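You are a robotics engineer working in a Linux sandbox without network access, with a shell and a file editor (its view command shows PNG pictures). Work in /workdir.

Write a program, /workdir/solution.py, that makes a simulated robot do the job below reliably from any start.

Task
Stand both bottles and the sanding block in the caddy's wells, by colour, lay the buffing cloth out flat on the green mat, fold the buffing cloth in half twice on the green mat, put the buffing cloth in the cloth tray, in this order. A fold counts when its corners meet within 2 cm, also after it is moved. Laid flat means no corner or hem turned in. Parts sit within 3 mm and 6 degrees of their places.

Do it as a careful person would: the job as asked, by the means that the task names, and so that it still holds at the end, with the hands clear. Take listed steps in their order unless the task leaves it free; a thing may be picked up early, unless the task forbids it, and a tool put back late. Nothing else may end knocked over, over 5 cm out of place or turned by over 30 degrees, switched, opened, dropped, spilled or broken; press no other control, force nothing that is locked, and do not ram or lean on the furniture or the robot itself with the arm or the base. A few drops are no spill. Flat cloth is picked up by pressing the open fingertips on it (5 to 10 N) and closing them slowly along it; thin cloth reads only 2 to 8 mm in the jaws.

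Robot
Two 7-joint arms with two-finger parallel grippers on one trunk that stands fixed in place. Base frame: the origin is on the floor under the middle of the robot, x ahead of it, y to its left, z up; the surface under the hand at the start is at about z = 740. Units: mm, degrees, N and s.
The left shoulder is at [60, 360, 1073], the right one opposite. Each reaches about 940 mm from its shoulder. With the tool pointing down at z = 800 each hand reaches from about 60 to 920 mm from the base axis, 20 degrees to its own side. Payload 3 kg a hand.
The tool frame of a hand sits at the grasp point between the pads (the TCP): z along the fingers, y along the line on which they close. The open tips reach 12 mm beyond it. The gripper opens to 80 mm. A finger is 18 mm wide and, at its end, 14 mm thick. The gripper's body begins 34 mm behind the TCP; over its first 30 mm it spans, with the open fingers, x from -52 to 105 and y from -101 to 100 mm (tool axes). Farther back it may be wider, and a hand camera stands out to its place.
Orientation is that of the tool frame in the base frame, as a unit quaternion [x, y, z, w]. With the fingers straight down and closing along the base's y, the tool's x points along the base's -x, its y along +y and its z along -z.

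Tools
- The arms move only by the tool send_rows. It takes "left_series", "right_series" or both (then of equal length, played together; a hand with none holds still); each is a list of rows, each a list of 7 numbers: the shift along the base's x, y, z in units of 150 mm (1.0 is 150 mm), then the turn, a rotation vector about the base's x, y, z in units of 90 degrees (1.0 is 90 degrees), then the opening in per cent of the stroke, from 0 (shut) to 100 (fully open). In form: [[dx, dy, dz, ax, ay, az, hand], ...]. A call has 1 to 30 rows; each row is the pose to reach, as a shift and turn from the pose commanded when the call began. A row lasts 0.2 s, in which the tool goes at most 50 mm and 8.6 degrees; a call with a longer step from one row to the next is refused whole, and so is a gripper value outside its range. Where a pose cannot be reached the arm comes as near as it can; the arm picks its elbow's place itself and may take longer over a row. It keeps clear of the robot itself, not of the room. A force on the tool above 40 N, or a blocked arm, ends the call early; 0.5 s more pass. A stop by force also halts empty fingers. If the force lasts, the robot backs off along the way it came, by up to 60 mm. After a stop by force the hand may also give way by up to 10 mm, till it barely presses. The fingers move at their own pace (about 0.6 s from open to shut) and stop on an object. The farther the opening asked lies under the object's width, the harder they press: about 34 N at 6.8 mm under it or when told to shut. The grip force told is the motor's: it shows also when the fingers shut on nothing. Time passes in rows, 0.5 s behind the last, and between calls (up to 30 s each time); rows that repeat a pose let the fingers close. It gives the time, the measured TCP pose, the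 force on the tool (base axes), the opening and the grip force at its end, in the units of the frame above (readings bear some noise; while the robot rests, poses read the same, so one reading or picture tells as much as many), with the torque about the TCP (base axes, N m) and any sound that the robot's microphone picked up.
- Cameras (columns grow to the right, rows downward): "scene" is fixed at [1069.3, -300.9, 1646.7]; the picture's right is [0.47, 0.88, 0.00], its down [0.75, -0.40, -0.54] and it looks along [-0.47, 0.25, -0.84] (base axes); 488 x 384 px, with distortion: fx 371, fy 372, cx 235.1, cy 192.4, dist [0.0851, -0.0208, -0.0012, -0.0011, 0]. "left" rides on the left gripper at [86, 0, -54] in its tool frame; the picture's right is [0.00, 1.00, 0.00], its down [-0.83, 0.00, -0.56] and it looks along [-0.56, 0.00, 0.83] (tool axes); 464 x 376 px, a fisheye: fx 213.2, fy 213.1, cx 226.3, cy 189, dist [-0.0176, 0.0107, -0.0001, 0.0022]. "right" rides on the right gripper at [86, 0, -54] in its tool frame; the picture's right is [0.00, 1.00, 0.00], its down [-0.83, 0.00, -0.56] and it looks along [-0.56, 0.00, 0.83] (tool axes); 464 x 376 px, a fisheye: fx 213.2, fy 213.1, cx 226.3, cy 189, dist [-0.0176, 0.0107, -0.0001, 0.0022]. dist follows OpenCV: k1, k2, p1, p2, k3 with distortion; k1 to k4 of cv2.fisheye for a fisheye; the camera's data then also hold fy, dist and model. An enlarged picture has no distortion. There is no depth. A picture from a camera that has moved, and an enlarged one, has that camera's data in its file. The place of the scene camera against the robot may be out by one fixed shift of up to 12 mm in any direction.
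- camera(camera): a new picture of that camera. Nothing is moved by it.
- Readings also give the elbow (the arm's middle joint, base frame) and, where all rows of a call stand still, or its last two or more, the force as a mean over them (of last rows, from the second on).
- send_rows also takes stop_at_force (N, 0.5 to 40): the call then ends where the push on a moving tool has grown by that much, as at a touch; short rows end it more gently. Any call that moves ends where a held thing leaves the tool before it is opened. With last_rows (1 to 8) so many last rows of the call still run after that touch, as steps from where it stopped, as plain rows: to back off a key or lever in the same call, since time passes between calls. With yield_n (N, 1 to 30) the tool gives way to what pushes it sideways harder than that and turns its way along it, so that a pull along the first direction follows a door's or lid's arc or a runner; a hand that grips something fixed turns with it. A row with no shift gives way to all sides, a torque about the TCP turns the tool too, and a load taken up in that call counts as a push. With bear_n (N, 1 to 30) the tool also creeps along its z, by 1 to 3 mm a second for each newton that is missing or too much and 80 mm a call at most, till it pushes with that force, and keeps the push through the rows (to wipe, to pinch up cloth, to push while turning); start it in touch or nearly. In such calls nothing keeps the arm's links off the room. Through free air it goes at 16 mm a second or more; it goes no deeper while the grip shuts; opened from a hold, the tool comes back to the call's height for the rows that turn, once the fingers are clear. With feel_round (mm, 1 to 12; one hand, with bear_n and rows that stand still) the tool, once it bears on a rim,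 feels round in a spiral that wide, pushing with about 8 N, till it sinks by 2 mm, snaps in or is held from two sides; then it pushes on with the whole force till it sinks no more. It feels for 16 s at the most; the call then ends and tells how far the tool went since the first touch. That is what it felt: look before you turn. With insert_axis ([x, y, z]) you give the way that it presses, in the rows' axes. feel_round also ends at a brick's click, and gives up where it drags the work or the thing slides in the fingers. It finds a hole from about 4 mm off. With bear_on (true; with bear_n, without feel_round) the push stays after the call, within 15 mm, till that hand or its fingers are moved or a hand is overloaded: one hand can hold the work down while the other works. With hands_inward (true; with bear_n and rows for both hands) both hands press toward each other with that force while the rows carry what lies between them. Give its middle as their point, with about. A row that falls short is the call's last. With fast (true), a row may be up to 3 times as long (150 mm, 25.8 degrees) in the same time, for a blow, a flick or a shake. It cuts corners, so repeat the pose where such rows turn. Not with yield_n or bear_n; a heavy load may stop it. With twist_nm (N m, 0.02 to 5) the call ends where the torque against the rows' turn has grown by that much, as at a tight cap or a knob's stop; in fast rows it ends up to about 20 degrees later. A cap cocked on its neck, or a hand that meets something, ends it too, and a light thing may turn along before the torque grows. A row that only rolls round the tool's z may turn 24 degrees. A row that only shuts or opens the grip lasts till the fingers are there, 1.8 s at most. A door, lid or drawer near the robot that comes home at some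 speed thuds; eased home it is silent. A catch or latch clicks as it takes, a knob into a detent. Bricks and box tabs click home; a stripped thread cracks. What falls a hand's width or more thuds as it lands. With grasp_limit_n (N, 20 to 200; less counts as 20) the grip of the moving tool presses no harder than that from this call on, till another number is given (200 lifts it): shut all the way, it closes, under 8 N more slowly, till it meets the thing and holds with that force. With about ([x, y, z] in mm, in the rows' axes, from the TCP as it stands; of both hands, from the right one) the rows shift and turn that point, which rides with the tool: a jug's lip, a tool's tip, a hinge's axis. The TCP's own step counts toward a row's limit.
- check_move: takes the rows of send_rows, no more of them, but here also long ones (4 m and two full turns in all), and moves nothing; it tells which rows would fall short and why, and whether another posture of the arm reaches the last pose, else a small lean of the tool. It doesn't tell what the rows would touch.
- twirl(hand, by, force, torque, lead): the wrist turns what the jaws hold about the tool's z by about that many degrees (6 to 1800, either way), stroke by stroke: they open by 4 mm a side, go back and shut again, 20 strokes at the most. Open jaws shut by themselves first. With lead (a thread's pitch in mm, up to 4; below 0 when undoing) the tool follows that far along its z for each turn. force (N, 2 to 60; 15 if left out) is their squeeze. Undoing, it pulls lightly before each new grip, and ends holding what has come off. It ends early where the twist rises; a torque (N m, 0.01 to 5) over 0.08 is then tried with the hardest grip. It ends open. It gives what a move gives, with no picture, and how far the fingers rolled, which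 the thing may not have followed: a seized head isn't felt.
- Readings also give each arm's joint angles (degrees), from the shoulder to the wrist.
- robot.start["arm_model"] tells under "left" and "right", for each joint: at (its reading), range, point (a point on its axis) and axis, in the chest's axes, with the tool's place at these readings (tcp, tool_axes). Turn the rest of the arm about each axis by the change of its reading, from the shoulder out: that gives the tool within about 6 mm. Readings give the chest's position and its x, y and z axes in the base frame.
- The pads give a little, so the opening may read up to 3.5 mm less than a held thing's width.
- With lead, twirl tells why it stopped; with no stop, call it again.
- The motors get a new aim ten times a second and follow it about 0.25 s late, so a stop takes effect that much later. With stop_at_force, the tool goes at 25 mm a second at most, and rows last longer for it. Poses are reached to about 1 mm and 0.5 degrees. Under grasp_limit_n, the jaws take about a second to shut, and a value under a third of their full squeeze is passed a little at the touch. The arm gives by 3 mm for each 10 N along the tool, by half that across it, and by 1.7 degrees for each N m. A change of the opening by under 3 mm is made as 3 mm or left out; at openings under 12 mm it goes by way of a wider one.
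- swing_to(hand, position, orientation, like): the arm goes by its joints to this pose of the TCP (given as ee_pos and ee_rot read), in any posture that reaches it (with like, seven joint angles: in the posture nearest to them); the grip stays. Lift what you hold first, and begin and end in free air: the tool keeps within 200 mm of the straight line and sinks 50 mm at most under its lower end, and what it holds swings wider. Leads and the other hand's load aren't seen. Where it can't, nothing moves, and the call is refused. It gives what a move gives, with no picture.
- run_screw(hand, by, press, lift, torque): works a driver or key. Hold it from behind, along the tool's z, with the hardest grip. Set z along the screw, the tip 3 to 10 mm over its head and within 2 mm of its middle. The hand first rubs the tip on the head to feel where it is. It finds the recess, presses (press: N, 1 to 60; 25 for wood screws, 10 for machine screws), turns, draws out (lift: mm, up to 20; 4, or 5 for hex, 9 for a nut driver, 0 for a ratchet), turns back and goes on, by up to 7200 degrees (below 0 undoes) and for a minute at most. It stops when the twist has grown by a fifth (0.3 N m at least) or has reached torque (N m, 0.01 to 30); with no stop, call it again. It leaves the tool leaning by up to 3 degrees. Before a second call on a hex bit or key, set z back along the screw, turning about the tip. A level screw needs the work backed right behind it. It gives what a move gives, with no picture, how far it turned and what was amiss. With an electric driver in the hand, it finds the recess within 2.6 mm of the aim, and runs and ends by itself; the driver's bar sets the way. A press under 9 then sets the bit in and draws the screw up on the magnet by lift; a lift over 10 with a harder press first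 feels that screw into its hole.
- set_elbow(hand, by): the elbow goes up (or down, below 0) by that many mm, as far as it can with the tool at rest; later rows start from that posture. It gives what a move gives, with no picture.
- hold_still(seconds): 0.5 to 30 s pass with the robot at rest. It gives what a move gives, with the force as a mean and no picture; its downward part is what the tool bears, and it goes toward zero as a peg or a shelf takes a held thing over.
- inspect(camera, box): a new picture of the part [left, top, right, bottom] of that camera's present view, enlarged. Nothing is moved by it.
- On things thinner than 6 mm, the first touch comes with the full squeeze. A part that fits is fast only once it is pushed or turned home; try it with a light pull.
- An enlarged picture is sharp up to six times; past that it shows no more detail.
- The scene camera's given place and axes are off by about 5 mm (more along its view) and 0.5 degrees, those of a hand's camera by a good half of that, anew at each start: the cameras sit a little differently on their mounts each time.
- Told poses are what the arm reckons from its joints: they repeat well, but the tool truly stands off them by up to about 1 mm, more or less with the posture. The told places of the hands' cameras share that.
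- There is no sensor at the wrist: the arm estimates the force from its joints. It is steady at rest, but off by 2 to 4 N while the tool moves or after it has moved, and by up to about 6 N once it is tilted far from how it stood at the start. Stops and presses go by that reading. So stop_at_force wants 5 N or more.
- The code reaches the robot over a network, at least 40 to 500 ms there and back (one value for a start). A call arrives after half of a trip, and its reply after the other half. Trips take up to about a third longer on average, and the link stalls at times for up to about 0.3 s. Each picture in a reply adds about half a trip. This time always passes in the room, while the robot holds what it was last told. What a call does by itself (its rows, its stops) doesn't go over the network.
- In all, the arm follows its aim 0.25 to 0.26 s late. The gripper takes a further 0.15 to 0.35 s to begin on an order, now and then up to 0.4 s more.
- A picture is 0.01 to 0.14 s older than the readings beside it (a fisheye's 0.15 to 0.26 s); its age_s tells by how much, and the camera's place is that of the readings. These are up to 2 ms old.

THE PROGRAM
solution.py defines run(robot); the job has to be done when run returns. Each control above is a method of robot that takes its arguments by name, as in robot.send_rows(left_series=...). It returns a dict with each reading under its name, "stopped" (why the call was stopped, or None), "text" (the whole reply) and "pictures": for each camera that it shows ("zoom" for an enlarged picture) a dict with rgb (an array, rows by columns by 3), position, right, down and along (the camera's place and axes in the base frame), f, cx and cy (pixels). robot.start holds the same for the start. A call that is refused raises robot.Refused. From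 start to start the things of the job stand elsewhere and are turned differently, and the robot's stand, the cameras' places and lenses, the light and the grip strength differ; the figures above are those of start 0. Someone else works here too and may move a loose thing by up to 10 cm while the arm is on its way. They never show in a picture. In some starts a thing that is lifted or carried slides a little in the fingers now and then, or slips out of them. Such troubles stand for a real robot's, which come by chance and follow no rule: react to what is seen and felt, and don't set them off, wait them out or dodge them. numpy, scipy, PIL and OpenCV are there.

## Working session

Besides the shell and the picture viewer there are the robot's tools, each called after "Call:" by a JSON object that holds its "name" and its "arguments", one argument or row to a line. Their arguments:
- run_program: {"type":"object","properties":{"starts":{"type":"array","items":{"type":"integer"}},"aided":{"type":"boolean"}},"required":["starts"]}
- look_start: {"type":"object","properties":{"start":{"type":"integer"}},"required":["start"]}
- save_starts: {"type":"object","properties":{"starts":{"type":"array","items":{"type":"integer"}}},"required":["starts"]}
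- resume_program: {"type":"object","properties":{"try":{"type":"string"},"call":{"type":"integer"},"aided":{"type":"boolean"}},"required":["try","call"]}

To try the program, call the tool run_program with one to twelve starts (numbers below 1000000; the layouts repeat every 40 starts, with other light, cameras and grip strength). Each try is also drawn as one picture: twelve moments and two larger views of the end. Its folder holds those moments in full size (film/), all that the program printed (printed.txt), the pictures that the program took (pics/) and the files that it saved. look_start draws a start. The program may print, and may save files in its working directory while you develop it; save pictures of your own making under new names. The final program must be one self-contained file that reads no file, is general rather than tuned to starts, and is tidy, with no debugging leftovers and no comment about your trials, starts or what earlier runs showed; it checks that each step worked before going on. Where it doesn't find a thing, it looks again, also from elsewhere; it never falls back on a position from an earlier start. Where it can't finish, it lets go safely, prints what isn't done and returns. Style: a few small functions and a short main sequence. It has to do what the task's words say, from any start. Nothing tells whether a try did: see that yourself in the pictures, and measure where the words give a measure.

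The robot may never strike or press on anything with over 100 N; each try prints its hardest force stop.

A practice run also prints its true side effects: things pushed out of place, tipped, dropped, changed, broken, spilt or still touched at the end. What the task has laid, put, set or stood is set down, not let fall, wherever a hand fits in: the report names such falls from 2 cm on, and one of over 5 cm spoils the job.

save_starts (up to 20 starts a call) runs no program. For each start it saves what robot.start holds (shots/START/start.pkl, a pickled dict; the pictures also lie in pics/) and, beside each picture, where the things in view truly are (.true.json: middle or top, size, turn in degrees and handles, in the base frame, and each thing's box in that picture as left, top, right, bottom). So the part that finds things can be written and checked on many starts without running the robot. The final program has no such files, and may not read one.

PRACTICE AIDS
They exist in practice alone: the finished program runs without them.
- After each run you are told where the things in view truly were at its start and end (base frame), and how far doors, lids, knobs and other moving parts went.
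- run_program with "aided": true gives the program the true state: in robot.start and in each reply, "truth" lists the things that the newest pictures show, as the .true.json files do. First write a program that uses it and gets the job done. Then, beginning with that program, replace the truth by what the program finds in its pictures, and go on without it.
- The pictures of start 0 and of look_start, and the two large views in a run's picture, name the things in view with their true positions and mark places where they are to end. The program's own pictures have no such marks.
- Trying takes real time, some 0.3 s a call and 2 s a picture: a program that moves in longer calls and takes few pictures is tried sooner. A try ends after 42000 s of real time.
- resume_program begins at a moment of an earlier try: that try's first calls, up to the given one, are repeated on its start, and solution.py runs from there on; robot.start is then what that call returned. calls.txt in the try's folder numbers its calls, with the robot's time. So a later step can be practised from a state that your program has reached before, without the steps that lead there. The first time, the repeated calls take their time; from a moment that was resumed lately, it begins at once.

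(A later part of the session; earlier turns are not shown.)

```bash
cd /workdir && cat src/d_clothsee.py src/e_hold.py
```

```text
# ---------------------------------------------------------------- seeing the cloth

def cloth_mask(plan, mat):
    """The largest orange patch of a map; on the mat, all that is not green belongs to it."""
    hue, sat, val = hsv(cv2.GaussianBlur(plan.rgb, (0, 0), 0.7))
    hue = np.where((val > 0.97) & (hue > 30), np.maximum(hue - 14, 30), hue)      # clipped red looks yellower
    orange = np.where((hue > 8) & (hue < 40) & (val > 0.08) & plan.seen, sat - 0.015 * (hue - 30), 0)
    labels, count = ndimage.label(ndimage.binary_closing(ndimage.binary_opening(orange > 0.62, iterations=2), iterations=5))
    if not count:
        return labels > 0
    core = labels == 1 + np.argmax(np.bincount(labels.ravel())[1:])
    inset = mat.inset(plan.points[:, :2]).reshape(hue.shape)
    green = ndimage.binary_opening((hue > 90) & (hue < 190) & (sat > 0.25) & (inset > -12))
    on_mat = np.zeros(hue.shape, np.uint8)
    if green.any():
        cv2.fillConvexPoly(on_mat, cv2.convexHull(cv2.findNonZero(green.astype(np.uint8))), 1)
    on_mat = ndimage.binary_erosion(on_mat, iterations=2) | (inset > 10)
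    pale = on_mat & ((hue < 70) | (hue > 340)) & (val > 0.12) & (sat > 0.12) & plan.seen
    return ndimage.binary_fill_holes(ndimage.binary_dilation(core, iterations=40, mask=pale | (orange > 0.56)))


def outline_of(plan, mask):
    """The mask's border, anticlockwise, a point every millimetre."""
    found = cv2.findContours(mask.astype(np.uint8), cv2.RETR_EXTERNAL, cv2.CHAIN_APPROX_NONE)[0]
    points = ndimage.gaussian_filter1d(plan.place(max(found, key=len)), 1.5, axis=0, mode='wrap')
    if cv2.contourArea(points.astype(np.float32), True) < 0:
        points = points[::-1]
    points = np.vstack([points, points[:1]])
    run = np.r_[0, np.cumsum(np.linalg.norm(np.diff(points, axis=0), axis=1))]
    return np.stack([np.interp(np.arange(0, run[-1]), run, c) for c in points.T], 1)


def fit_line(points):
    middle = points.mean(0)
    direction = np.linalg.svd(points - middle, full_matrices=False)[2][0]
    return middle, direction * np.sign(direction @ (points[-1] - points[0]))


def straight_run(points, slack=3.5):
    """How many of the points, from the first on, lie along one line."""
    count = 25
    while count + 5 < len(points):
        middle, direction = fit_line(points[6:count + 5])
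        if np.abs((points[6:count + 5] - middle) @ left_of(direction)).max() > slack + count / 100:
            break
        count += 5
    return count


class Corner:
    """A convex point of the outline, with the two edges that leave it."""

    def __init__(self, view, index, sharpness):
        ring = np.roll(view.outline, -index, axis=0)
        self.tip, self.sharpness = ring[0], sharpness
        self.sides = (ring, np.roll(ring[::-1], 1, axis=0))
        self.lengths = [straight_run(side[:340]) for side in self.sides]
        self.ways = [fit_line(side[6:min(n, 70)])[1] for side, n in zip(self.sides, self.lengths)]
        self.angle = (heading(self.ways[1]) - heading(self.ways[0])) % 360
        self.inward = unit(self.ways[0] + self.ways[1])
        self.lights = [np.roll(view.light, -index)[::sign] for sign in (1, -1)]
        self.light = [light[8:max(n - 15, 25)].mean() for light, n in zip(self.lights, self.lengths)]
        self.doubt = min(60, 2 * max(0, abs(self.angle - 90) - 6, sharpness - 105) + 600 * max(0, 0.92 - min(self.light)))


class ClothView:
    """The cloth as seen from above."""

    def __init__(self, plan, mat):
        self.plan, self.mask = plan, cloth_mask(plan, mat)
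        self.area = self.mask.sum() * plan.grain ** 2
        if self.area < 3000:
            raise Failed('the cloth is not in view')
        self.centre = np.array([plan.x[self.mask].mean(), plan.y[self.mask].mean()])
        self.outline = outline_of(plan, self.mask)
        self.whole = ndimage.binary_erosion(plan.seen, iterations=8)[self.mask].all()
        ahead, behind = (np.roll(self.outline, n, axis=0) - self.outline for n in (-14, 14))
        chord = ahead - behind
        self.normal = chord[:, ::-1] * [1, -1] / np.linalg.norm(chord, axis=1, keepdims=True)
        value = cv2.GaussianBlur(plan.rgb[..., 1].astype(np.float32), (0, 0), 1.5)
        near, far = (plan.sample(value, self.outline + d * self.normal) for d in (6, 22))
        self.light = np.clip(near / np.maximum(far, 1), 0, 1.02)
        angle = np.degrees(np.arctan2(behind[:, 1], behind[:, 0]) - np.arctan2(ahead[:, 1], ahead[:, 0])) % 360
        sharp = (angle == ndimage.minimum_filter1d(angle, 25, mode='wrap')) & (angle < 145)
        self.corners = [Corner(self, i, angle[i]) for i in np.flatnonzero(sharp)]


class Quad:
    """Four straight sides fitted to an outline; the corners run anticlockwise from the near right one."""

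    def __init__(self, outline):
        box = Rect(*np.array(cv2.minAreaRect(outline.astype(np.float32)), object)[[0, 2, 1]])
        corners = np.array([box.at(*(box.size / 2 * s)) for s in ((-1, -1), (1, -1), (1, 1), (-1, 1))])
        normals, offsets = [], []
        for a, b in zip(corners, np.roll(corners, -1, axis=0)):
            along, across = (outline - (a + b) / 2) @ unit(b - a), (outline - a) @ left_of(unit(b - a))
            near = outline[(np.abs(along) < 0.36 * norm(b - a)) & (across < 35)]
            point, direction = fit_line(near if len(near) > 0.4 * norm(b - a) else np.array([a, b]))
            normals.append(left_of(direction))
            offsets.append(left_of(direction) @ point)
        self.corners = np.array([np.linalg.lstsq([normals[i - 1], normals[i]], [offsets[i - 1], offsets[i]])[0]
                                 for i in range(4)])
        self.outline, self.centre = outline, self.corners.mean(0)
        self.middles = (self.corners + np.roll(self.corners, -1, axis=0)) / 2
        self.spans = sorted(np.linalg.norm(self.middles[:2] - self.middles[2:], axis=1))
        self.blunt = max(np.linalg.norm(outline - c, axis=1).min() for c in self.corners)
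        self.ragged = max(abs(cv2.pointPolygonTest(self.corners.astype(np.float32), p, True)) for p in outline[::3])
        log('  quad', self.corners.round().astype(int).tolist(), np.round(self.spans), round(self.blunt, 1), round(self.ragged, 1))

    def matches(self, short, long, slack):
        return max(*np.abs(np.subtract(self.spans, (short, long))), self.blunt, self.ragged) < slack


def look_down(rig, hand, xy, half, turn=0, height=1.9):
    """An enlarged picture of the bench round a point, taken from above."""
    out = outward(hand, xy)
    for lean in range(-12, 40, 4):
        q = view_pose([*xy, MAT], max(height * half, 320), heading(out) - SIDE[hand] * turn, (lean + turn / 5) * out)
        if stretch(hand, q) < ARM_SPAN:
            break
    make_way(rig, hand)
    rig.move({hand: [changed(rig.aim[hand], z=max(rig.aim[hand][2], 950)), q]}, hold=1)
    rig.settle(hand)
    return picture(rig, hand, put(box_body(2 * half, 2 * half, 0, 0), [*xy, MAT, q[3]]))


def look_at_corner(rig, corner, inward):
    """An enlarged picture of a corner of the folded cloth, taken at a slant between the fingers, which shows its layers."""
    hand, xy = nearer_hand(corner), corner + 30 * inward
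    q = view_pose([*xy, MAT], 320, yaw_for(hand, xy, heading(inward)), slant=50)
    make_way(rig, hand)
    rig.move({hand: [changed(rig.aim[hand], z=max(rig.aim[hand][2], 930)), changed(q, z=930), q]}, hold=1)
    return picture(rig, hand, put(box_body(120, 120, 0, 20), [*xy, MAT, heading(inward) + 45]))


def measure_mat(rig, hand, mat):
    """Views the mat from three sides, which also tells how the camera sits on the hand."""
    cams = [look_down(rig, hand, mat.centre, 260, *view) for view in ((150, 1.7), (75, 1.3), (0, 1.9))]
    views = [(cam, colour_mask(cam['rgb'], 'green'), box_body(*MAT_SIZE, 0, MAT - BENCH)) for cam in cams]
    place, share, mount = fit(views, [*mat.centre, BENCH, mat.angle], (16, 8, 4, 2), with_mount=True)
    log('mat', hand, place.round(1).tolist(), round(share, 2), mount.round(2).tolist())
    if share < 0.5:
        return mat
    rig.mount[hand] += mount
    return Rect(place, place[3], MAT_SIZE)


def see_cloth(rig, mat, xy, half=235):
    return ClothView(Plan(look_down(rig, nearer_hand(xy), xy, half), xy, half + 40, MAT + 2), mat)


def find_cloth(rig, mat, tray):
    """A view of the whole cloth; it is looked for on the mat first, then round it."""
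    for xy in (mat.at(-30, 0), tray.centre, mat.at(-230, 0), 2 * mat.centre - tray.centre, mat.at(150, 0)):
        try:
            view = see_cloth(rig, mat, xy)
            return view if view.whole else see_cloth(rig, mat, view.centre, 270)
        except Failed:
            continue
    raise Failed('the cloth was not found')


# ---------------------------------------------------------------- holding the cloth

FINGER = 13.0           # thickness of a fingertip
SHY = 5.0               # a scoop's outer fingertip lands this far off the edge


LEVEL_PRESS = 14


def holds(rig, hands):
    return all(rig.opening(h) > 0.8 for h in hands)


def tipped(q, lean):
    """The pose with the whole hand turned about a level axis."""
    turned_to = Rot.from_rotvec([lean[1], -lean[0], 0], degrees=True) * tool_rot(q)
    axis = turned_to.apply([0, 0, 1])
    q = changed(q, lean=unit(axis[:2]) * np.degrees(np.arccos(np.clip(-axis[2], -1, 1))))
    return changed(q, yaw=q[3] - (tool_rot(q).inv() * turned_to).as_rotvec(degrees=True)[2])


def resting(q, floor):
    """The pose at the height at which the lowest edge of the fingertips is on a floor."""
    return changed(q, z=floor + np.abs(tool_rot(q).as_matrix()[2]) @ [9, q[6] / 2 + FINGER, TIP])


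def pair_poses(middle, z, angle, width, lean=(0, 0), gap=0.0):
    """Both hands on a line that runs at this angle from the right one to the left one, cameras outward.
    Hands that are close lean apart."""
    apart = np.clip((220 - width) / 5, 0, 22)
    return {h: tipped(pose(middle + SIDE[h] * width / 2 * way(angle), z, angle - 90 - 90 * SIDE[h],
                           -SIDE[h] * apart * way(angle), gap), lean) for h in HANDS}


def strain(poses, obstacles, exact=False):
    """The awkwardness of one hand's pose or of both, with what it costs to have one hand behind the other."""
    taken = {h: q if exact else leaned_out(h, q) for h, q in poses.items()}
    cost = sum(awkwardness(h, q, obstacles) + 0.3 * norm(q[4:6] - poses[h][4:6]) + q[2] - poses[h][2]
               for h, q in taken.items())
    if len(poses) > 1:
        left, right = poses['left'], poses['right']
        limit = 98 - 0.085 * (left[0] + right[0] - 1200) - 0.03 * (left[2] - MAT)
        cost += 0.16 * max(0, abs(wrap(heading(left - right) - 90)) + 28 - limit) ** 2
    return cost


def carry(rig, stations, **how):
    """Takes the holding hands through stations of poses. Tells whether they got there with the cloth."""
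    stopped = rig.move({h: [s[h] for s in stations] for h in stations[0]}, **{'step': 30, **how})
    return not stopped and holds(rig, stations[0])


def swing(middle, angle, goal, goal_angle, z, width):
    return [pair_poses(middle + (goal - middle) * t, z, angle + (goal_angle - angle) * t, width)
            for t in np.linspace(0, 1, 2 + int(abs(goal_angle - angle) / 8))]


def touch_down(rig, spots, depth):
    """Sets the open fingertips gently on the mat, or on cloth that is at most this deep."""
    for h in spots:
        make_way(rig, h)
    if (rig.move({h: [changed(rig.aim[h], z=max(rig.aim[h][2], 950)), changed(q, z=950)] for h, q in spots.items()})
            or rig.move({h: [resting(q, MAT + 70), resting(q, MAT + depth + 14), resting(q, MAT + depth + 4)]
                         for h, q in spots.items()}, step=30, exact=True)):
        return False
    for h, q in spots.items():
        rig.move({h: [resting(q, MAT - 1.5)]}, step=1.4, exact=True, stop_at_force=12)
    for h, q in spots.items():
        rig.grip([h], [q[6]] * 2, bear_n=7)
    log('  pressed', [(round(float(rig.pos(h)[2] - resting(q, MAT)[2]), 1), rig.read[h + '_ft_force'][2], round(float(rig.rot(h).inv().apply(rig.read[h + '_moment'])[0]), 2)) for h, q in spots.items()])
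    return True


def shut(rig, hands):
    """Closes the fingers slowly, and eases their press on the mat as they meet. Tells whether they hold the cloth."""
    for _ in range(3):
        gap = min(rig.opening(h) for h in hands)
        if gap < 22 or not rig.grip(hands, np.linspace(gap - 6, 12, int(gap / 7))):
            break
    rig.read = rig.robot.send_rows(**{h + '_series': [[0, 0, up / 150, 0, 0, 0, 0] for up in (1, 2, 2, 2.5, 3, 3)]
                                      for h in hands}, grasp_limit_n=30)
    if rig.read['stopped']:
        rig.grip(hands, [0])
    for h in hands:
        rig.aim[h] = rig.measured(h, 0)
    log('  shut', [rig.opening(h) for h in hands], 'call', rig.robot.calls)
    return holds(rig, hands)


def pinch(rig, spots, depth):
    """Presses the open fingertips on the cloth and closes them along it, which raises a ridge in its top layer."""
    return touch_down(rig, spots, depth) and shut(rig, spots)


def scooping(q, inward, depth, gap):
    """From the pose in which the fingers end shut: the one at this opening that has the inner fingertip
    on cloth of this depth and the outer one on the mat."""
    slope = depth / (FINGER + max(gap, 20))
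    q = tipped(changed(q, xy=q[:2] - gap / 2 * inward, gap=gap), np.degrees(slope) * inward)
    return changed(q, z=MAT + depth - slope * gap / 2 + np.abs(tool_rot(q).as_matrix()[2]) @ [9, 0, TIP])


def level(rig, hand, inward):
    """Tilts a hand till both fingertips bear alike. Returns how much higher the inner one is."""
    gap = rig.aim[hand][6]
    for _ in range(5):
        rig.grip([hand], [gap] * 3, bear_n=LEVEL_PRESS)
        force = np.array(rig.read[hand + '_ft_force'])
        moment = 1000 * np.array(rig.read[hand + '_moment']) + np.cross([0, 0, TIP], force)
        bias = moment[:2] @ left_of(inward) / max(force[2], 3) / (gap + FINGER) * 2
        log('  level', hand, round(bias, 2))
        if abs(bias) < 0.42:
            break
        turn = 0.7 * np.clip(bias, -1, 1) * left_of(inward) / 90
        rig.read = rig.robot.send_rows(**{hand + '_series': [[0, 0, 0, *turn.tolist(), 0, gap / 0.8]]})
    axis = rig.rot(hand).apply([0, 1, 0])
    return axis[2] * np.sign(axis[:2] @ inward) * (gap + FINGER)


def slide(rig, paths, ease=0.0):
    """Takes hands that press on the cloth through poses, counted from where they are. The fingers lag, so they are a row ahead."""
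    rig.read = rig.robot.send_rows(**{
        h + '_series': [row(path[0][:3], tool_rot(path[0]), changed(a, z=a[2] + ease, gap=b[6]))
                        for a, b in zip(path, path[1:] + path[-1:])] for h, path in paths.items()})
    for h, path in paths.items():
        rig.aim[h] = rig.measured(h, path[-1][6])


def scoop(rig, spots, inward, depth, gap):
    """Takes all layers at an edge: the inner fingertip pins them while the outer one gathers them along the mat."""
    if not touch_down(rig, {h: scooping(q, inward, depth, gap) for h, q in spots.items()}, 3):
        return False
    depths = {h: level(rig, h, inward) for h in spots}
    log('  depth', np.round(list(depths.values()), 1), gap)
    slide(rig, {h: [scooping(q, inward, depths[h], g) for g in np.linspace(gap, 12, int(gap / 4))] for h, q in spots.items()}, 1.5)
    return shut(rig, spots)


def scoop_old(rig, spots, inward, depth, gap):
    paths = {h: [scooping(q, inward, depth, g) for g in np.linspace(gap, 12, int(gap / 5))] for h, q in spots.items()}
    if not touch_down(rig, {h: path[0] for h, path in paths.items()}, 3):
        return False
    log('  depth old', gap)
    rig.read = rig.robot.send_rows(**{h + '_series': [row(path[0][:3], tool_rot(path[0]), q) for q in path[1:]]
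                                      for h, path in paths.items()})
    return shut(rig, spots)


def smooth(rig, edge, inward, depth):
    """Unrolls an edge that is curled up: the inner fingertip pins the cloth while the outer one sweeps out over it."""
    def sweep(hand, turn, tilt):
        q = pose(pin, 0, yaw_for(hand, pin, heading(inward) + turn), tilt * left_of(inward))
        path = [resting(tipped(changed(q, xy=pin - gap / 2 * inward, gap=gap), -2.3 * inward), MAT) for gap in np.linspace(12, 78, 10)]
        cost = max(awkwardness(hand, p, rig.obstacles) for p in path[::3]) + abs(tilt) + 5 * (hand != nearer_hand(pin))
        return cost, hand, path

    pin = edge + 70 * inward
    cost, hand, path = min(itertools.starmap(sweep, itertools.product(HANDS, (90, -90), (0, 15, -15, 30, -30))), key=first)
    log('  smooth', hand, edge.round(), round(cost))
    if cost < 140:
        if touch_down(rig, {hand: path[0]}, depth + 3):
            slide(rig, {hand: path})
        rig.rise(hand, MAT + 70)


def let_go(rig, hands, gap=30):
    """Opens the fingers and draws them back."""
    gap = max(gap, *(rig.aim[h][6] for h in hands))
    rig.grip(hands, [gap, gap])
    ways = {}
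    for h in hands:
        q = rig.measured(h, gap)
        q[:3] -= 40 * finger_way(q)
        ways[h] = [q, changed(q, z=q[2] + 60)]
    rig.move(ways, step=25)


def put_down(rig, mat):
    """Lowers whatever still hangs in a hand onto the mat and lets go."""
    for hand in sorted(HANDS, key=lambda h: (holds(rig, [h]), h == nearer_hand(mat.centre))):
        if rig.aim[hand][6] < 1:
            q = rig.measured(hand, 0)
            if holds(rig, [hand]) and q[2] > MAT + 60 and rig.aim[OTHER[hand]][6] > 1:
                park(rig, [OTHER[hand]])
                q = changed(q, xy=mat.at(*np.clip(mat.local(q[:2]), -80, 40)), lean=(0, 0))
                rig.move({hand: [q, changed(q, z=MAT + 60)]}, step=30)
            let_go(rig, [hand])
```

```bash
cd /workdir && cat src/f_spread.py
```

```text
# ---------------------------------------------------------------- spreading the cloth

TIP_GAP = 56.0          # opening for a pinch at a point of the outline
HEM_GAP, HEM_DEPTH = 38.0, 1.3      # scoop at a hem
END = 16                # from a corner to the middle of a scoop, along the hem
SPARE = 42              # the same for a whole hem: a grip would leave the corners curled
WIDTH = CLOTH - 2 * SPARE


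class Hem:
    """A straight stretch of the outline that begins at a corner, with the two points at which it would be lifted.
    The side runs anticlockwise if sense is 1."""

    def __init__(self, side, sense, length, whole, cost):
        self.holds = a, b = side[[SPARE, length - SPARE] if whole else [END, length - (END if length > 110 else 8)]]
        self.tip, self.whole, self.cost, self.spots = side[0], whole, cost, None
        self.middle, self.width, self.inward = (a + b) / 2, norm(b - a), sense * left_of(unit(b - a))
        self.angle = 90 + wrap(heading(b - a) - 90, 180)
        self.facing = np.sign(-self.inward @ left_of(way(self.angle)))


def likely_hems(view, quad):
    """The sides of a cloth that is nearly open; else the straight edges that cast little shadow, unlike folds."""
    if quad.matches(CLOTH - 6, CLOTH - 6, 32):
        for i in range(4):
            a, b = quad.corners[i - 1], quad.corners[i]
            length = int(norm(b - a))
            side = view.outline[np.linalg.norm(np.linspace(a, b, length)[:, None] - view.outline, axis=2).argmin(1)]
            yield Hem(side, 1, length, True, 60 + 2 * (CLOTH - length + norm(side[0] - a) + norm(side[-1] - b)))
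    for corner, k in itertools.product(view.corners, (0, 1)):
        side = corner.sides[k]
        far = min(view.corners, key=lambda c: norm(c.tip - side[:int(CLOTH)][-1]))
        span = norm(far.tip - corner.tip)
        bulge = np.abs((side[:int(span) + 1] - corner.tip) @ left_of(unit(far.tip - corner.tip))).max()
        whole = CLOTH - 24 < span < CLOTH + 12 and bulge < 16
        length = int(span) if whole else min(corner.lengths[k], int(CLOTH))
        light = corner.lights[k][8:max(length - 15, 25)].mean()
        if length >= 100 and light > 0.885 and (corner.doubt < 60 or length > 200):
            cost = 0.6 * (CLOTH - length) + 1500 * max(0, 0.95 - light) + corner.doubt + (far.doubt if whole else 80)
            yield Hem(side, 1 - 2 * k, length, whole, cost)


def step_cost(mat, points):
    """What it costs to have fingertips slide where they could catch the mat's edge."""
    return np.interp(mat.inset(points), (-60, -42, 12, 28), (0, 40, 40, 0)).sum()


def hem_grasp(mat, obstacles, middle, inward, width):
    """The cost and the poses, if there are any, of a scoop with both hands at a hem; they tilt along it where that helps."""
    angle, best = 90 + wrap(heading(inward), 180), (200, None)
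    for tilt in (0, 7, -7, 16, -16, 26, -26):
        if best[0] > 25 + abs(tilt):
            spots = pair_poses(middle + (HEM_GAP - SHY) * inward, MAT + 15, angle, width, tilt * way(angle))
            cost = max(strain({h: scooping(q, inward, HEM_DEPTH, gap) for h, q in spots.items()}, obstacles, True)
                       for gap in (HEM_GAP, 0))
            best = (cost + abs(tilt), spots) if cost < min(130, best[0] - abs(tilt)) else best
    return best[0] + step_cost(mat, [middle + s * width / 2 * way(angle) for s in (1, -1)]), best[1]


def hem_options(mat, view, obstacles):
    for hem in likely_hems(view, Quad(view.outline)):
        cost, hem.spots = hem_grasp(mat, obstacles, hem.middle, hem.inward, hem.width)
        if hem.spots:
            yield cost + hem.cost, hem


def trail_stations(centre, lead, angle, drag, width):
    """Lays a cloth that hangs by its hem, from the lower edge on. Dragging that edge unrolls what is tucked under it."""
    return [pair_poses(centre + run * lead, MAT + z, angle, width) for run, z in
            ((-150 - drag, 320), (-150 - drag, 285), (-125 - drag, 255), (112, 22))]


def overhang(mat, centre, angle, size):
    """How far a rectangle of cloth would stick out over the mat's edge; below zero it lies within."""
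    return -mat.inset(put(box_body(*size, 0, 0), [*centre, 0, angle])[:, :2]).min()


def easiest_lay(lays, width, obstacles):
    return min(((cost + sum(strain(s, obstacles) for s in trail_stations(*lay, width)[::3]), lay) for cost, lay in lays), key=first)


def next_hem_cost(mat, obstacles, centre, out):
    """How hard it would be to take the hem on one side of a cloth that lies open round a point."""
    aside = np.abs(mat.local(put(box_body(CLOTH, CLOTH, 0, 0), [*centre, 0, heading(out)])[:, :2])[:, 1]).max()
    return (1.5 * hem_grasp(mat, obstacles, centre + (HALF + 10) * out, -out, WIDTH)[0] + max(0, aside - 200)
            + 0.1 * norm(centre - mat.centre))


def square_lays(mat, hem):
    """Ways to lay the cloth out on the mat by a whole hem, the same side up."""
    for angle, u, v, drag in itertools.product(mat.angle + np.arange(30, 151, 15), (0, -15, -30), (-35, 0, 35), (10, 35, 70)):
        if 40 < angle < 140:
            cost = np.interp(overhang(mat, mat.at(u, v), angle, (CLOTH, CLOTH)), (-40, -10, 10, 100), (0, 25, 130, 300))
            yield cost + 0.5 * (70 - drag), (mat.at(u, v), hem.facing * left_of(way(angle)), angle, drag)


def turning_lays(mat, obstacles):
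    """Ways to lay the cloth by a whole hem so that the opposite hem can be taken next."""
    for angle, u, v in itertools.product(mat.angle + np.array([75, 90, 105]), (0, -15, -110, -140), (-50, -25, 0, 25, 50)):
        yield next_hem_cost(mat, obstacles, mat.at(u, v), way(angle + 90)), (mat.at(u, v), way(angle - 90), angle, 70)


def slanting_lays(mat, obstacles, hem):
    """Ways to lay the cloth by part of a hem so that the held corner's other hem, which hangs straight, can be taken next."""
    for angle, u, v in itertools.product((38, 52, 128, 142), (0, -50, -100, -140), (-40, 0, 40)):
        out = way(angle) * np.sign((hem.holds[0] - hem.middle) @ way(hem.angle))
        cost = next_hem_cost(mat, obstacles, mat.at(u, v), out)
        for side in (1, -1):
            yield cost + 40 * (side != hem.facing), (mat.at(u, v) + (HALF - norm(hem.tip - hem.middle)) * out, side * left_of(way(angle)), angle, 25)


def trail_by_hem(rig, hem, centre, lead, angle, drag):
    """Scoops up a hem at two points, lifts the cloth clear and lays it down again."""
    lift = [pair_poses(hem.middle + 60 * hem.inward, MAT + 150, hem.angle, hem.width),
            *swing(hem.middle + 90 * hem.inward, hem.angle, centre - (150 + drag) * lead, angle, MAT + 320, hem.width)]
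    return (scoop_old(rig, hem.spots, hem.inward, HEM_DEPTH, HEM_GAP) and carry(rig, lift, step=35, hold=5)
            and carry(rig, trail_stations(centre, lead, angle, drag, hem.width)[1:]))


def lane_cost(mat, obstacles, centre, angle):
    """How hard it would be to take the hems that may show once the cloth is drawn out along a line."""
    cost = 2 * max(0, np.abs(mat.local([centre + s * 200 * way(angle) for s in (1, -1)])[:, 1]).max() - 185)
    cost += 4 * max(0, 125 - np.linalg.norm(obstacles - [*(centre + 180 * way(angle)), MAT + 90], axis=1).min())
    for side, (run, slant, length, chance) in itertools.product((1, -1), ((-190, 45, 130, 0.4), (190, 165, CLOTH, 0.2))):
        along = way(angle + side * slant)
        middle = centre + run * way(angle) + length / 2 * along
        cost += chance * hem_grasp(mat, obstacles, middle, side * np.sign(run) * left_of(along), min(length - 2 * END, WIDTH))[0]
    return cost + 0.1 * norm(centre - mat.centre)


def tip_options(mat, view, obstacles, lane, variant):
    """Ways to lift the cloth by one point of its outline and to draw it along a lane, so that its farthest corner
    trails behind. The variants differ in how it is pinched and how it is turned as it hangs."""
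    lead = way(lane[1])
    start = lane[0] - 210 * lead
    for c, hand, flip in itertools.product(view.corners, HANDS, (0, 180)):
        turn = flip + 90 * (variant % 2)
        xy = c.tip + (np.clip(20 / np.tan(np.radians(c.sharpness / 2)), 20, 35) if variant % 2 else 22) * c.inward
        yaw = yaw_for(hand, xy, heading(c.inward) + turn)
        cost, spot = min(((awkwardness(hand, q, obstacles) + norm(q[4:6]), q) for q in
                          (resting(pose(xy, 0, yaw, tilt * way(yaw), TIP_GAP), MAT) for tilt in (0, 20, -20))), key=first)
        top = pose(start, MAT + 440, yaw_for(hand, lane[0], heading(-lead) + turn + 55 * (variant // 2 % 3)), gap=0)
        path = [changed(spot, xy=xy + 60 * c.inward, z=MAT + 260, gap=0), top, changed(top, z=top[2] - 45),
                changed(top, xy=start + 50 * lead, z=top[2] - 85), changed(top, xy=start + 390 * lead, z=MAT + 35)]
        cost += sum(strain({hand: q}, obstacles) + max(0, -SIDE[hand] * q[1] - 100) for q in path[1::3]) + step_cost(mat, [xy])
        yield cost - norm(c.tip - view.centre) + max(0, c.sharpness - 90) - 300 * np.mean(c.light), (hand, spot, path)


def trail_by_tip(rig, hand, spot, path):
    stations = [{hand: q} for q in path]
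    return pinch(rig, {hand: spot}, 10) and carry(rig, stations[:2], step=45, hold=5) and carry(rig, stations[2:])


def lies_flat(mat, view):
    return Quad(view.outline).matches(CLOTH, CLOTH, 14) and np.mean(mat.inset(view.plan.points[view.mask.ravel(), :2]) > 0) > 0.965


def smooth_out(rig, mat, tray, view, held):
    """Smooths a cloth that is nearly flat where it was held, then at blunt corners. Returns a new view of it."""
    for stage in ('holds', 'corners'):
        quad, flaws = Quad(view.outline), []
        if not quad.matches(CLOTH - 6, CLOTH - 6, 32):
            break
        if stage == 'holds' and len(held) == 2:
            middle = min(quad.middles, key=lambda m: norm(m - np.mean(held, 0)))
            inward = unit(quad.centre - middle)
            flaws = [(middle + end * (HALF - 34) * left_of(inward), inward) for end in (1, -1)]
        if stage == 'corners':
            flaws = [(c, unit(quad.centre - c)) for c in quad.corners if np.linalg.norm(view.outline - c, axis=1).min() > 8]
        for edge, inward in flaws:
            smooth(rig, edge, inward, HEM_DEPTH)
        if flaws:
            view = find_cloth(rig, mat, tray)
            dbg(rig, 'top' + stage[0], view)
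    return view


def spread_cloth(rig, mat, tray, corner=None):
    """Lifts and lays the cloth till it lies flat on the mat. A folded cloth is first taken at its open corner.
    Returns its sides."""
    obstacles = rig.obstacles
    lanes = sorted(((mat.at(u, v), mat.angle + turn) for u in (0, -60, -120, -170) for v in (-50, 0, 50)
                    for turn in range(-90, 91, 30)), key=lambda lane: lane_cost(mat, obstacles, *lane))
    missed, held, by_tip, by_hem, by_whole = [], [], 0, 0 if corner is None else 9, 0

    def penalty(xy):
        return 170 * sum(norm(xy[:2] - m[:2]) < 35 for m in missed) + (0 if corner is None or by_tip else 9 * norm(xy[:2] - corner))

    for attempt in range(ROUNDS):
        view = find_cloth(rig, mat, tray)
        dbg(rig, 'top', view)
        view = smooth_out(rig, mat, tray, view, held)
        if lies_flat(mat, view):
            return Quad(view.outline)
        cost, hem = min(((c + penalty(h.middle), h) for c, h in hem_options(mat, view, obstacles)), key=first, default=(np.inf, None))
        by_hem += 1
        if cost > 330 + 5 * attempt or by_hem > (8 if view.area > 0.8 * CLOTH ** 2 else 3):
            lane = lanes[by_tip % 3]
            hand, spot, path = min(tip_options(mat, view, obstacles, lane, by_tip), key=lambda o: o[0] + penalty(o[1][1]))[1]
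            log('  -> tip', '.', mat.local(lane[0]).round(), round(lane[1] - mat.angle))
            done, place, by_tip, by_hem, by_whole = trail_by_tip(rig, hand, spot, path), spot, by_tip + 1, 0, 0
        else:
            by_whole = (by_whole + 1) % 4 if hem.whole else 0
            lays = turning_lays(mat, obstacles) if by_whole else slanting_lays(mat, obstacles, hem)
            if by_whole % 2:
                lays = itertools.chain(square_lays(mat, hem), ((c + (600 if hem.facing > 0 else 80), lay) for c, lay in lays))
            c2, lay = easiest_lay(lays, hem.width, obstacles)
            log('  ->', ('slant', 'SQUARE', 'turn', 'SQUARE')[by_whole], f'{cost:.0f}w{hem.width:.0f}', hem.middle.round(), round(hem.angle), round(c2), mat.local(lay[0]).round(), round(heading(lay[1])), round(lay[2]), lay[3])
            done, place = trail_by_hem(rig, hem, *lay), hem.middle
        held = [rig.pos(h)[:2] for h in HANDS if rig.aim[h][6] < 1]
        if done:
            let_go(rig, [h for h in HANDS if rig.aim[h][6] < 1])
        missed = [] if done else missed + [place]
        put_down(rig, mat)
    raise Failed('the cloth does not lie flat')


ROUNDS = 20
```

```bash
cd /workdir && cat src/g_fold.py dev/q.py dev/k1.py dev/k9.py dev/dbg.py dev/b.sh dev/y.sh
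```

```text
# ---------------------------------------------------------------- folding and stowing the cloth

FOLD_GAP, LANDING = 50.0, 27.0                      # scoop for the first fold, and how far short of the lower hem it ends
END_GAP, END_DEPTH, END_WIDTH = 45.0, 1.9, 92.0     # scoop at the end of the once folded cloth
END_INSET, END_LANDING, END_SKEW = 26.0, 34.0, -2.0
OFFSET = 7.0
SPINE_GAP, SPINE_DEPTH = 44.0, 3.1                  # scoop at the second crease


def seen_near(rig, hand, mat, xy):
    """The points of cloth round a place on the mat, from that place, as the camera of a holding hand shows them."""
    plan = Plan(picture(rig, hand), xy, 70, MAT + 3, 0.7)
    mask = ndimage.binary_opening(cloth_mask(plan, mat), iterations=2)
    return plan.points[mask.ravel(), :2] - xy


def corner_near(rig, hand, mat, xy, back, out):
    """The corner of the lying cloth near a place, whose two edges face these ways."""
    points = seen_near(rig, hand, mat, xy)
    if len(points) < 500:
        return xy
    points = points[np.linalg.norm(points - points[np.argmax(points @ (out + back))], axis=1) < 30]
    return xy + np.percentile(points @ back, 98) * back + np.percentile(points @ out, 99) * out


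def at_edge(spots, outline, inward, gap):
    """The poses of a scoop, each shifted to where the edge truly is in front of its fingers."""
    def shift(xy):
        points = outline[np.abs((outline - xy) @ left_of(inward)) < 13] - xy
        return min(points @ inward, default=SHY - gap) + gap - SHY

    return {h: changed(q, xy=q[:2] + shift(q[:2] + TIP * finger_way(q)[:2]) * inward) for h, q in spots.items()}


def zigzag(start, angle, steps):
    return [pair_poses(start + run * way(angle - 90), MAT + z, angle, WIDTH) for run, z in steps]


def reaching_pair(middle, z, angle):
    """Both hands one behind the other, tilted as far as the farther one needs it and lifted clear of the bench."""
    for tilt in range(0, 31, 2):
        poses = pair_poses(middle, z, angle, END_WIDTH, tilt * np.sign(way(angle)[0]) * way(angle))
        if all(stretch(h, q) < ARM_SPAN for h, q in poses.items()):
            break
    lift = max(0, 9 - min(map(body_height, poses.values())))
    return {h: changed(q, z=z + lift) for h, q in poses.items()}


def end_over_end(obstacles, a, b):
    """The cost, the poses to scoop and those to carry for the easiest way to lay corner a of the once folded cloth
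    onto corner b. Its open side runs between them and faces the robot."""
    options, inward = [], unit(b - a)
    across = -left_of(inward) * np.sign(inward[1])
    start = a + (END_INSET + END_WIDTH / 2) * across
    for hand, tilt in itertools.product(HANDS, (0, 7)):
        angle = 90 + wrap(heading(-SIDE[hand] * across) - 90)
        spots = pair_poses(start + (END_GAP - SHY) * inward, MAT + 17, angle, END_WIDTH, tilt * across)
        path = [reaching_pair(start + run * inward + END_SKEW * run / 250 * across, MAT + z, angle)
                for run, z in ((68, 50), (105, 86), (HALF, 100), (195, 88), (norm(b - a) - END_LANDING, 34))]
        cost = (strain({h: scooping(q, inward, END_DEPTH, END_GAP) for h, q in spots.items()}, obstacles, True)
                + strain(path[-1], obstacles, True) + tilt)
        options.append((cost, spots, path))
    return min(options, key=first)


def place_for_folds(mat, obstacles, side):
    """Where the open side of the once folded cloth is best laid, for its end on this side to be folded over:
    its middle and its angle."""
    def cost(start, angle):
        end = side * HALF * way(angle)
        return (sum(end_over_end(obstacles, start + (shift + 1) * end, start + (shift - 1) * end)[0] for shift in (-0.1, 0.1))
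                + 6 * max(0, 20 + overhang(mat, start + HALF / 2 * way(angle - 90), angle, (CLOTH, HALF))))

    return min(((mat.at(-168 + 2.6 * abs(turn), v), mat.angle + 90 + turn)
                for turn in (0, 6, -6, 12, -12, 18, -18) for v in (0, 15, -15, 30, -30)), key=lambda place: cost(*place))


def fold_once(rig, mat, sheet, start, angle, side):
    """Lifts the flat cloth by its near hem, lays half of it away from the robot and the other half back on top,
    onto the lower corners as they are seen."""
    (_, spots), middle = min(((hem_grasp(mat, rig.obstacles, m, unit(sheet.centre - m), WIDTH), m) for m in sheet.middles
                              if m[0] < sheet.centre[0] - 60), key=lambda o: o[0][0])
    inward = unit(sheet.centre - middle)
    facing = heading(inward) + 90
    lift = zigzag(middle, facing, [(60, 150)]) + swing(middle + 90 * inward, facing, start - 66 * way(angle - 90), angle, MAT + 315, WIDTH)
    if not (spots and scoop(rig, at_edge(spots, sheet.outline, inward, FOLD_GAP), inward, HEM_DEPTH, FOLD_GAP) and carry(rig, lift, hold=5)
            and carry(rig, zigzag(start, angle, ((-66, 270), (210, 130), (170, 108), (120, 78))), step=22, hold=1)):
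        return False
    for steps in ([(LANDING + 35, 62)], [(LANDING + 16, 36), (LANDING, 22)]):
        left, right = (corner_near(rig, h, mat, start + SIDE[h] * HALF * way(angle), way(angle + 90), SIDE[h] * way(angle))
                       for h in HANDS)
        log('  corners', left.round(), right.round(), ((left + right) / 2 - start).round())
        start, angle = (left + right) / 2, heading(left - right)
        if not carry(rig, zigzag(start - side * OFFSET * way(angle), angle, steps), step=15, hold=1):
            return False
    let_go(rig, HANDS)
    for end in (1, -1):
        smooth(rig, start + (end * (HALF - 34) - side * OFFSET) * way(angle), way(angle - 90), END_DEPTH)
    return True


def fold_again(rig, strip, a, b):
    """Lays the end of the once folded cloth with corner a onto the one with corner b. The opening hands go on
    forward, so that the gripped edge does not fall back."""
    cost, spots, path = end_over_end(rig.obstacles, a, b)
    log('fold again', round(cost), [round(p['left'][2] - MAT) for p in path])
    inward = unit(b - a)
    ok = scoop(rig, at_edge(spots, strip.outline, inward, END_GAP), inward, END_DEPTH, END_GAP)
    if not (ok and carry(rig, path, step=18, hold=1, exact=True)):
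        return False
    rig.grip(HANDS, [16])
    rig.move({h: [changed(q, xy=q[:2] + run * inward, z=q[2] + up, gap=gap) for run, up, gap in ((22, 0, 60), (50, 4, 60), (65, 25, 60), (65, 70, 60))]
              for h, q in path[-1].items()}, step=10)
    dbg_side(rig, b - 60 * inward - 66 * left_of(inward) * np.sign(inward[1]))
    log('RESULT released', stack(rig, inward, left_of(inward) * np.sign(inward[1])))
    for inset in (END_INSET + END_WIDTH - 10, END_INSET):
        smooth(rig, b - inset * left_of(inward) * np.sign(inward[1]), -inward, SPINE_DEPTH)
    return True


def stow(rig, mat, tray, square, lead):
    """Takes the folded cloth by its second crease, which faces this way, and draws it over the rim into the tray."""
    hand = 'left' if mat.local(tray.centre)[1] > 0 else 'right'
    middle = max(square.middles, key=lambda m: m @ lead)
    lead, into = unit(middle - square.centre), SIDE[hand] * tray.axes[1]
    spots = at_edge({hand: pose(middle, MAT + 17, yaw_for(hand, middle, heading(lead) + 90, 180), gap=0)}, square.outline, -lead, SPINE_GAP)
    q = spots[hand]
    inside = changed(q, z=TRAY_RIM + 35, yaw=q[3] + wrap(heading(into) - heading(lead)))
    path = [changed(q, xy=q[:2] + 20 * lead, z=inside[2]), changed(inside, xy=tray.centre - 110 * into),
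            changed(inside, xy=tray.centre - 20 * into), changed(inside, xy=tray.centre + 50 * into, z=TRAY_FLOOR + 20)]
    if not (scoop(rig, spots, -lead, SPINE_DEPTH, SPINE_GAP) and carry(rig, [{hand: p} for p in path], step=15, hold=1)):
        return False
    let_go(rig, [hand])
    return True

def begin(robot,m=None):
    robot=Spy(robot); rig=Rig(robot); robot.rig=rig
    t=truth(robot.start,'green mat'); mat=Rect(t['top'],wrap(t['yaw'],90),MAT_SIZE); rig.mat_dbg=(mat.centre,mat.angle,mat.size)
    t=truth(robot.start,'cloth tray','top'); rig.tray=Rect(t['top'],t['yaw'],(210,210)); robot.keep(robot.start); rig.obstacles=fake_obstacles(rig,mat,rig.tray)
    return rig,mat
def fake_obstacles(rig,mat,tray):
    T=rig.robot.T; parts=make_parts(); sd=-np.sign(mat.local(tray.centre)[1]); caddy=np.array([*mat.at(-70*sd,270*sd),BENCH,mat.angle+90+90*sd])
    P=[put(p.shape.skin,p.seat(caddy)) for p in parts]+[put(p.shape.skin,[*T[p.name]['centre'][:2],BENCH,T[p.name]['yaw']]) for p in parts if p.name in T]
    P.append([[*tray.at(*p),TRAY_RIM] for t in np.linspace(-105,105,15) for e in (-105,105) for p in ((t,e),(e,t))])
    return np.vstack(P)
def state(rig,mat,name,xy=None,half=200):
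    v=see_cloth(rig,mat,mat.at(-50,0) if xy is None else xy,half); dbg(rig,name,v); return Quad(v.outline)
def dbg_side(rig,xy,half=90):
    hand=nearer_hand(xy); _n[0]+=1; cv2.imwrite(f'd{_n[0]:02d}_s.png',picture(rig,hand,put(box_body(2*half,2*half,0,25),[*xy,MAT,0]))['rgb'][::-1,::-1,::-1])
def dbg_corner(rig,name,quad,c):
    i=np.linalg.norm(quad.corners-c,axis=1).argmin(); c=quad.corners[i]; inward=unit(unit(quad.corners[i-1]-c)+unit(quad.corners[(i+1)%4]-c))
    cam=look_at_corner(rig,c,inward); _n[0]+=1
    pickle.dump(dict(cam=cam,c=c,inward=inward,C=corners(rig),quad=quad.corners,outline=quad.outline,order=rig.order,mat=rig.mat_dbg),open(f'c{_n[0]:02d}_{name}.pkl','wb'))
    cv2.imwrite(f'd{_n[0]:02d}_s.png',cam['rgb'][::-1,::-1,::-1])
def stack(rig,e,o):
    C=corners(rig)[rig.order]; return ' '.join(f'{(c-C[0])[:2]@e:.0f},{(c-C[0])[:2]@o:.0f},{c[2]-C[0][2]:.0f}' for c in C[1:])+f' => {spread_of(rig)}'
def folds(rig,mat,tray,sheet,top=None):
    side=np.sign(mat.local(tray.centre)[1])
    if sheet is not None:
        start,angle=place_for_folds(mat,rig.obstacles,side); log('fold once',mat.local(start).round(),round(angle-mat.angle),'call',rig.robot.calls)
        top=np.argsort(corners(rig)[:,0])[:2]; ok=fold_once(rig,mat,sheet,start,angle,side)
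        put_down(rig,mat)
        if not ok: return log('RESULT fold 1 not made')
    for k in range(2):
        strip=state(rig,mat,'s'); a,b=strip.corners[[3,0] if side>0 else [0,3]]; e=unit(b-a); o=left_of(e)*np.sign(e[1]); C=corners(rig)
        if top is None: top=[max(p,key=lambda i:C[i,2]) for p in np.argsort(C[:,:2]@e).reshape(2,2)]
        low=[i for i in range(4) if i not in top]; f=lambda i:C[i,:2]@e
        O=rig.order=[max(low,key=f),max(top,key=f),min(top,key=f),min(low,key=f)]
        log('RESULT strip',*(f'{n} {d[:2]@e:.0f},{d[:2]@o:.0f},{d[2]:.0f}' for n,d in (('B',C[O[1]]-C[O[0]]),('A',C[O[2]]-C[O[3]]))),np.round(strip.spans),round(strip.blunt),round(strip.ragged),'call',rig.robot.calls)
        if not strip.matches(150,294,24): return
        for c in (a,b) if sheet else (): dbg_corner(rig,'strip',strip,c)
        ok=fold_again(rig,strip,a,b); put_down(rig,mat)
        if ok: break
    else: return log('RESULT fold 2 not made')
    for k in range(2):
        sq=state(rig,mat,'s',b-70*e-70*o,140); log('RESULT square',stack(rig,e,o),np.round(sq.spans),round(sq.blunt),round(sq.ragged),'call',rig.robot.calls)
        rig.open_corner=b
        if not sq.matches(155,155,32): return
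        dbg_corner(rig,'square',sq,b)
        ok=stow(rig,mat,tray,sq,-e); put_down(rig,mat)
        if ok: break
    else: return log('RESULT not stowed')
    sq=state(rig,mat,'s',tray.centre,140); e,o=-side*tray.axes[1],-tray.axes[0]
    log('RESULT tray  ',stack(rig,e,o),np.round(sq.spans),round(sq.blunt),round(sq.ragged),'at',(tray.local(sq.centre)*[1,side]).round(),'call',rig.robot.calls)
    rig.open_corner=sq.centre+75*(e+o); dbg_corner(rig,'tray',sq,rig.open_corner)

def run(robot):
    robot=Spy(robot); rig=Rig(robot); robot.rig=rig
    mat,tray=survey(rig); rig.obstacles=fake_obstacles(rig,mat,tray)
    for h in HANDS: mat=measure_mat(rig,h,mat)
    rig.mat_dbg=(mat.centre,mat.angle,mat.size); rig.open_corner=None
    for cycle in range(3):
        try:
            sheet=spread_cloth(rig,mat,tray,rig.open_corner); rig.open_corner=None
            log('RESULT flat',np.round(sheet.spans),round(sheet.blunt),round(sheet.ragged),rig.truth_cloth['lies_open'],rig.truth_cloth['top_z'],'call',robot.calls)
            folds(rig,mat,tray,sheet)
        except Failed as e: log('RESULT',e)
        log('RESULT real',round(time.time()-_T0))
        if time.time()-_T0>2400: break
def stow2(rig,mat,off,gap,stations,step=15):
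    tray=rig.tray; hand='left' if mat.local(tray.centre)[1]>0 else 'right'; rig.order=ORDER
    square=state(rig,mat,'top',corners(rig)[:,:2].mean(0)+[70,70*SIDE[hand]],140); middle=max(square.middles,key=lambda m:m[1]*SIDE[hand])
    lead,into=unit(middle-square.centre),SIDE[hand]*tray.axes[1]; O=lambda l:left_of(l)*SIDE[hand]; middle=middle+off*O(lead)
    spots=at_edge({hand:pose(middle,MAT+17,yaw_for(hand,middle,heading(lead)+90,180),gap=0)},square.outline,-lead,gap); q=spots[hand]
    log('RESULT before',stack(rig,-lead,O(lead))); scoop(rig,spots,-lead,3.1,gap); snap(rig,hand,'s',100); log('RESULT held',stack(rig,-lead,O(lead)))
    inside=changed(q,yaw=q[3]+wrap(heading(into)-heading(lead)))
    for k,(run,z) in enumerate(stations):
        p=changed(inside,xy=tray.centre+run*into+off*O(into),z=z) if k else changed(q,xy=q[:2]+run*lead,z=z); l=into if k else lead
        carry(rig,[{hand:p}],step=step,hold=1); snap(rig,hand,'s',130); log('RESULT',run,z,stack(rig,-l,O(l)))
    let_go(rig,[hand]); dbg_side(rig,tray.centre,100); log('RESULT after',stack(rig,-into,O(into)))
ORDER=[0,1,2,3]


import pickle, time
_n = [0]
_T0 = time.time()
def log(*a):
    with open('log.txt', 'a') as f: print(*a, file=f)
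def truth(r, name, key=None):
    for t in r.get('truth', []):
        if t['name'] == name and (key is None or key in t): return t
def dbg(rig, name, view=None):
    _n[0] += 1; n = f'd{_n[0]:02d}_{name}'
    if view is None:
        c = np.mean([rig.pos(h) for h in HANDS if rig.aim[h][6] < 1] or [np.array([650, 0, 800])], 0)
        r = rig.robot.inspect(camera='scene', box=_box(rig, put(box_body(340, 340, 742, c[2] + 30), [c[0], c[1], 0, 0])))
        cv2.imwrite(n + '.png', r['pictures']['zoom']['rgb'][:, :, ::-1]); t = truth(r, 'buffing cloth')
    else:
        t = rig.__dict__.get('truth_cloth')
        pickle.dump((view.plan.cam, t, view.plan.origin + view.plan.x.shape[0] * view.plan.grain / 2, rig.__dict__.get('mat_dbg')), open(n + '.pkl', 'wb'))
    log(n, 't', rig.read['t'], 'call', rig.robot.calls, [rig.opening(h) for h in HANDS], t and np.array(t['own_corners']).astype(int).tolist(), t and t['lies_open'])
def _box(rig, pts):
    uv = project(rig.robot.start['pictures']['scene'], pts)
    return [int(v) for v in (*np.clip(uv.min(0), 0, [450, 350]), *np.clip(uv.max(0), 30, [488, 384]))]
class Spy:
    """counts calls, logs stops, keeps the truth"""
    def __init__(s, robot):
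        s._r = robot; s.start = robot.start; s.Refused = robot.Refused; s.calls = 0; s.rig = None; s.T = {}; s.keep(robot.start)
        if 'scene' not in s.start.get('pictures', {}) or 'left' not in s.start['pictures'] or 'right' not in s.start['pictures']:
            s.start = dict(s.start); s.start['pictures'] = {}
            for c in ('scene', 'left', 'right'):
                r = robot.camera(camera=c); s.start['pictures'][c] = r['pictures'][c]; s.calls += 1
                s.start['truth'] = s.start.get('truth', []) + r.get('truth', [])
            if 'left_ee_pos' not in s.start:
                r = robot.hold_still(seconds=0.5); s.calls += 1
                s.start.update({k: v for k, v in r.items() if k not in ('pictures', 'truth')})
    def keep(s, r):
        for t in r.get('truth', []): s.T[t['name'] + ('_top' if 'top' in t else '')] = t
    def __getattr__(s, name):
        f = getattr(s._r, name)
        def g(**kw):
            r = f(**kw); s.calls += 1
            if r.get('stopped'): log('  STOP call', s.calls, r["stopped"][:230])
            if name == 'send_rows':
                extra = [l for l in r['text'].split('\n') if not l.startswith(('t:', 'left_', 'right_', 'chest', 'left joints', 'right joints', 'stop'))]
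                if extra: log('  call', s.calls, ' | '.join(extra)[:260])
            if s.rig is not None and truth(r, 'buffing cloth'): s.rig.truth_cloth = truth(r, 'buffing cloth')
            s.last = r; s.keep(r)
            return r
        return g
def dbg_pic(rig, name):
    _n[0] += 1; n = f'p{_n[0]:02d}_{name}'
    (k, cam), = rig.robot.last['pictures'].items()
    pickle.dump((cam, dict(rig.robot.T), {k: v for k, v in rig.read.items() if k not in ('pictures', 'truth')}, dict(rig.mount)), open(n + '.pkl', 'wb'))
    log(n, 't', rig.read['t'], 'call', rig.robot.calls, [rig.read[h + '_joint angles'] for h in HANDS if rig.pos(h)[2] < 1100])
def snap(rig, hand, name, half=60):
    _n[0] += 1; n = f'd{_n[0]:02d}_{name}'
    cam = picture(rig, hand, put(box_body(2*half, 2*half, -half, half/2), [*rig.pos(hand), rig.aim[hand][3]]) if half else None)
    cv2.imwrite(n + '.png', cam['rgb'][::-1, ::-1, ::-1]); t = truth(rig.robot.last, 'buffing cloth')
    log(n, 'call', rig.robot.calls, [rig.opening(h) for h in HANDS], [rig.pos(h).round().tolist() for h in HANDS], t and np.array(t['own_corners']).astype(int).tolist())
def corners(rig):
    return np.array(rig.robot.T['buffing cloth']['own_corners'])
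def dbg_near(rig, plan, mask):
    _n[0] += 1; n = f'd{_n[0]:02d}_near'; im = plan.rgb[:, :, ::-1].copy()
    im[mask & ~ndimage.binary_erosion(mask)] = 255
    t = truth(rig.robot.last, 'buffing cloth')
    for k in (t['own_corners'] if t else []): cv2.circle(im, tuple(((np.array(k[:2]) - plan.origin) / plan.grain).astype(int).tolist()), 2, (255, 0, 255), 1)
    cv2.circle(im, (100, 100), 17, (255, 255, 0), 1)
    cv2.imwrite(n + '.png', im); log(n, 'call', rig.robot.calls, [rig.opening(h) for h in HANDS], t and np.array(t['own_corners']).astype(int).tolist())
def spread_of(rig):
    if 'buffing cloth' not in rig.robot.T: return None
    C = corners(rig); D = C[:, None] - C; return round(float(np.linalg.norm(D[..., :2], axis=2).max())), round(float(np.linalg.norm(D, axis=2).max()))
#!/bin/bash
cd /workdir; cat $(ls src/[a-y]*.py) dev/dbg.py "$@" > solution.py; python3 -c "import solution"
#!/bin/bash
cd /workdir; W=170 COLS=${COLS:-7} N=${N:-280} HALF=${HALF:-115} dev/z.sh _s | grep 'RESULT\|STOP\|runs\|shut\|reach\|ROOM' | grep -v 'RESULT side' | sed 's/RESULT //; s/, /,/g'
```

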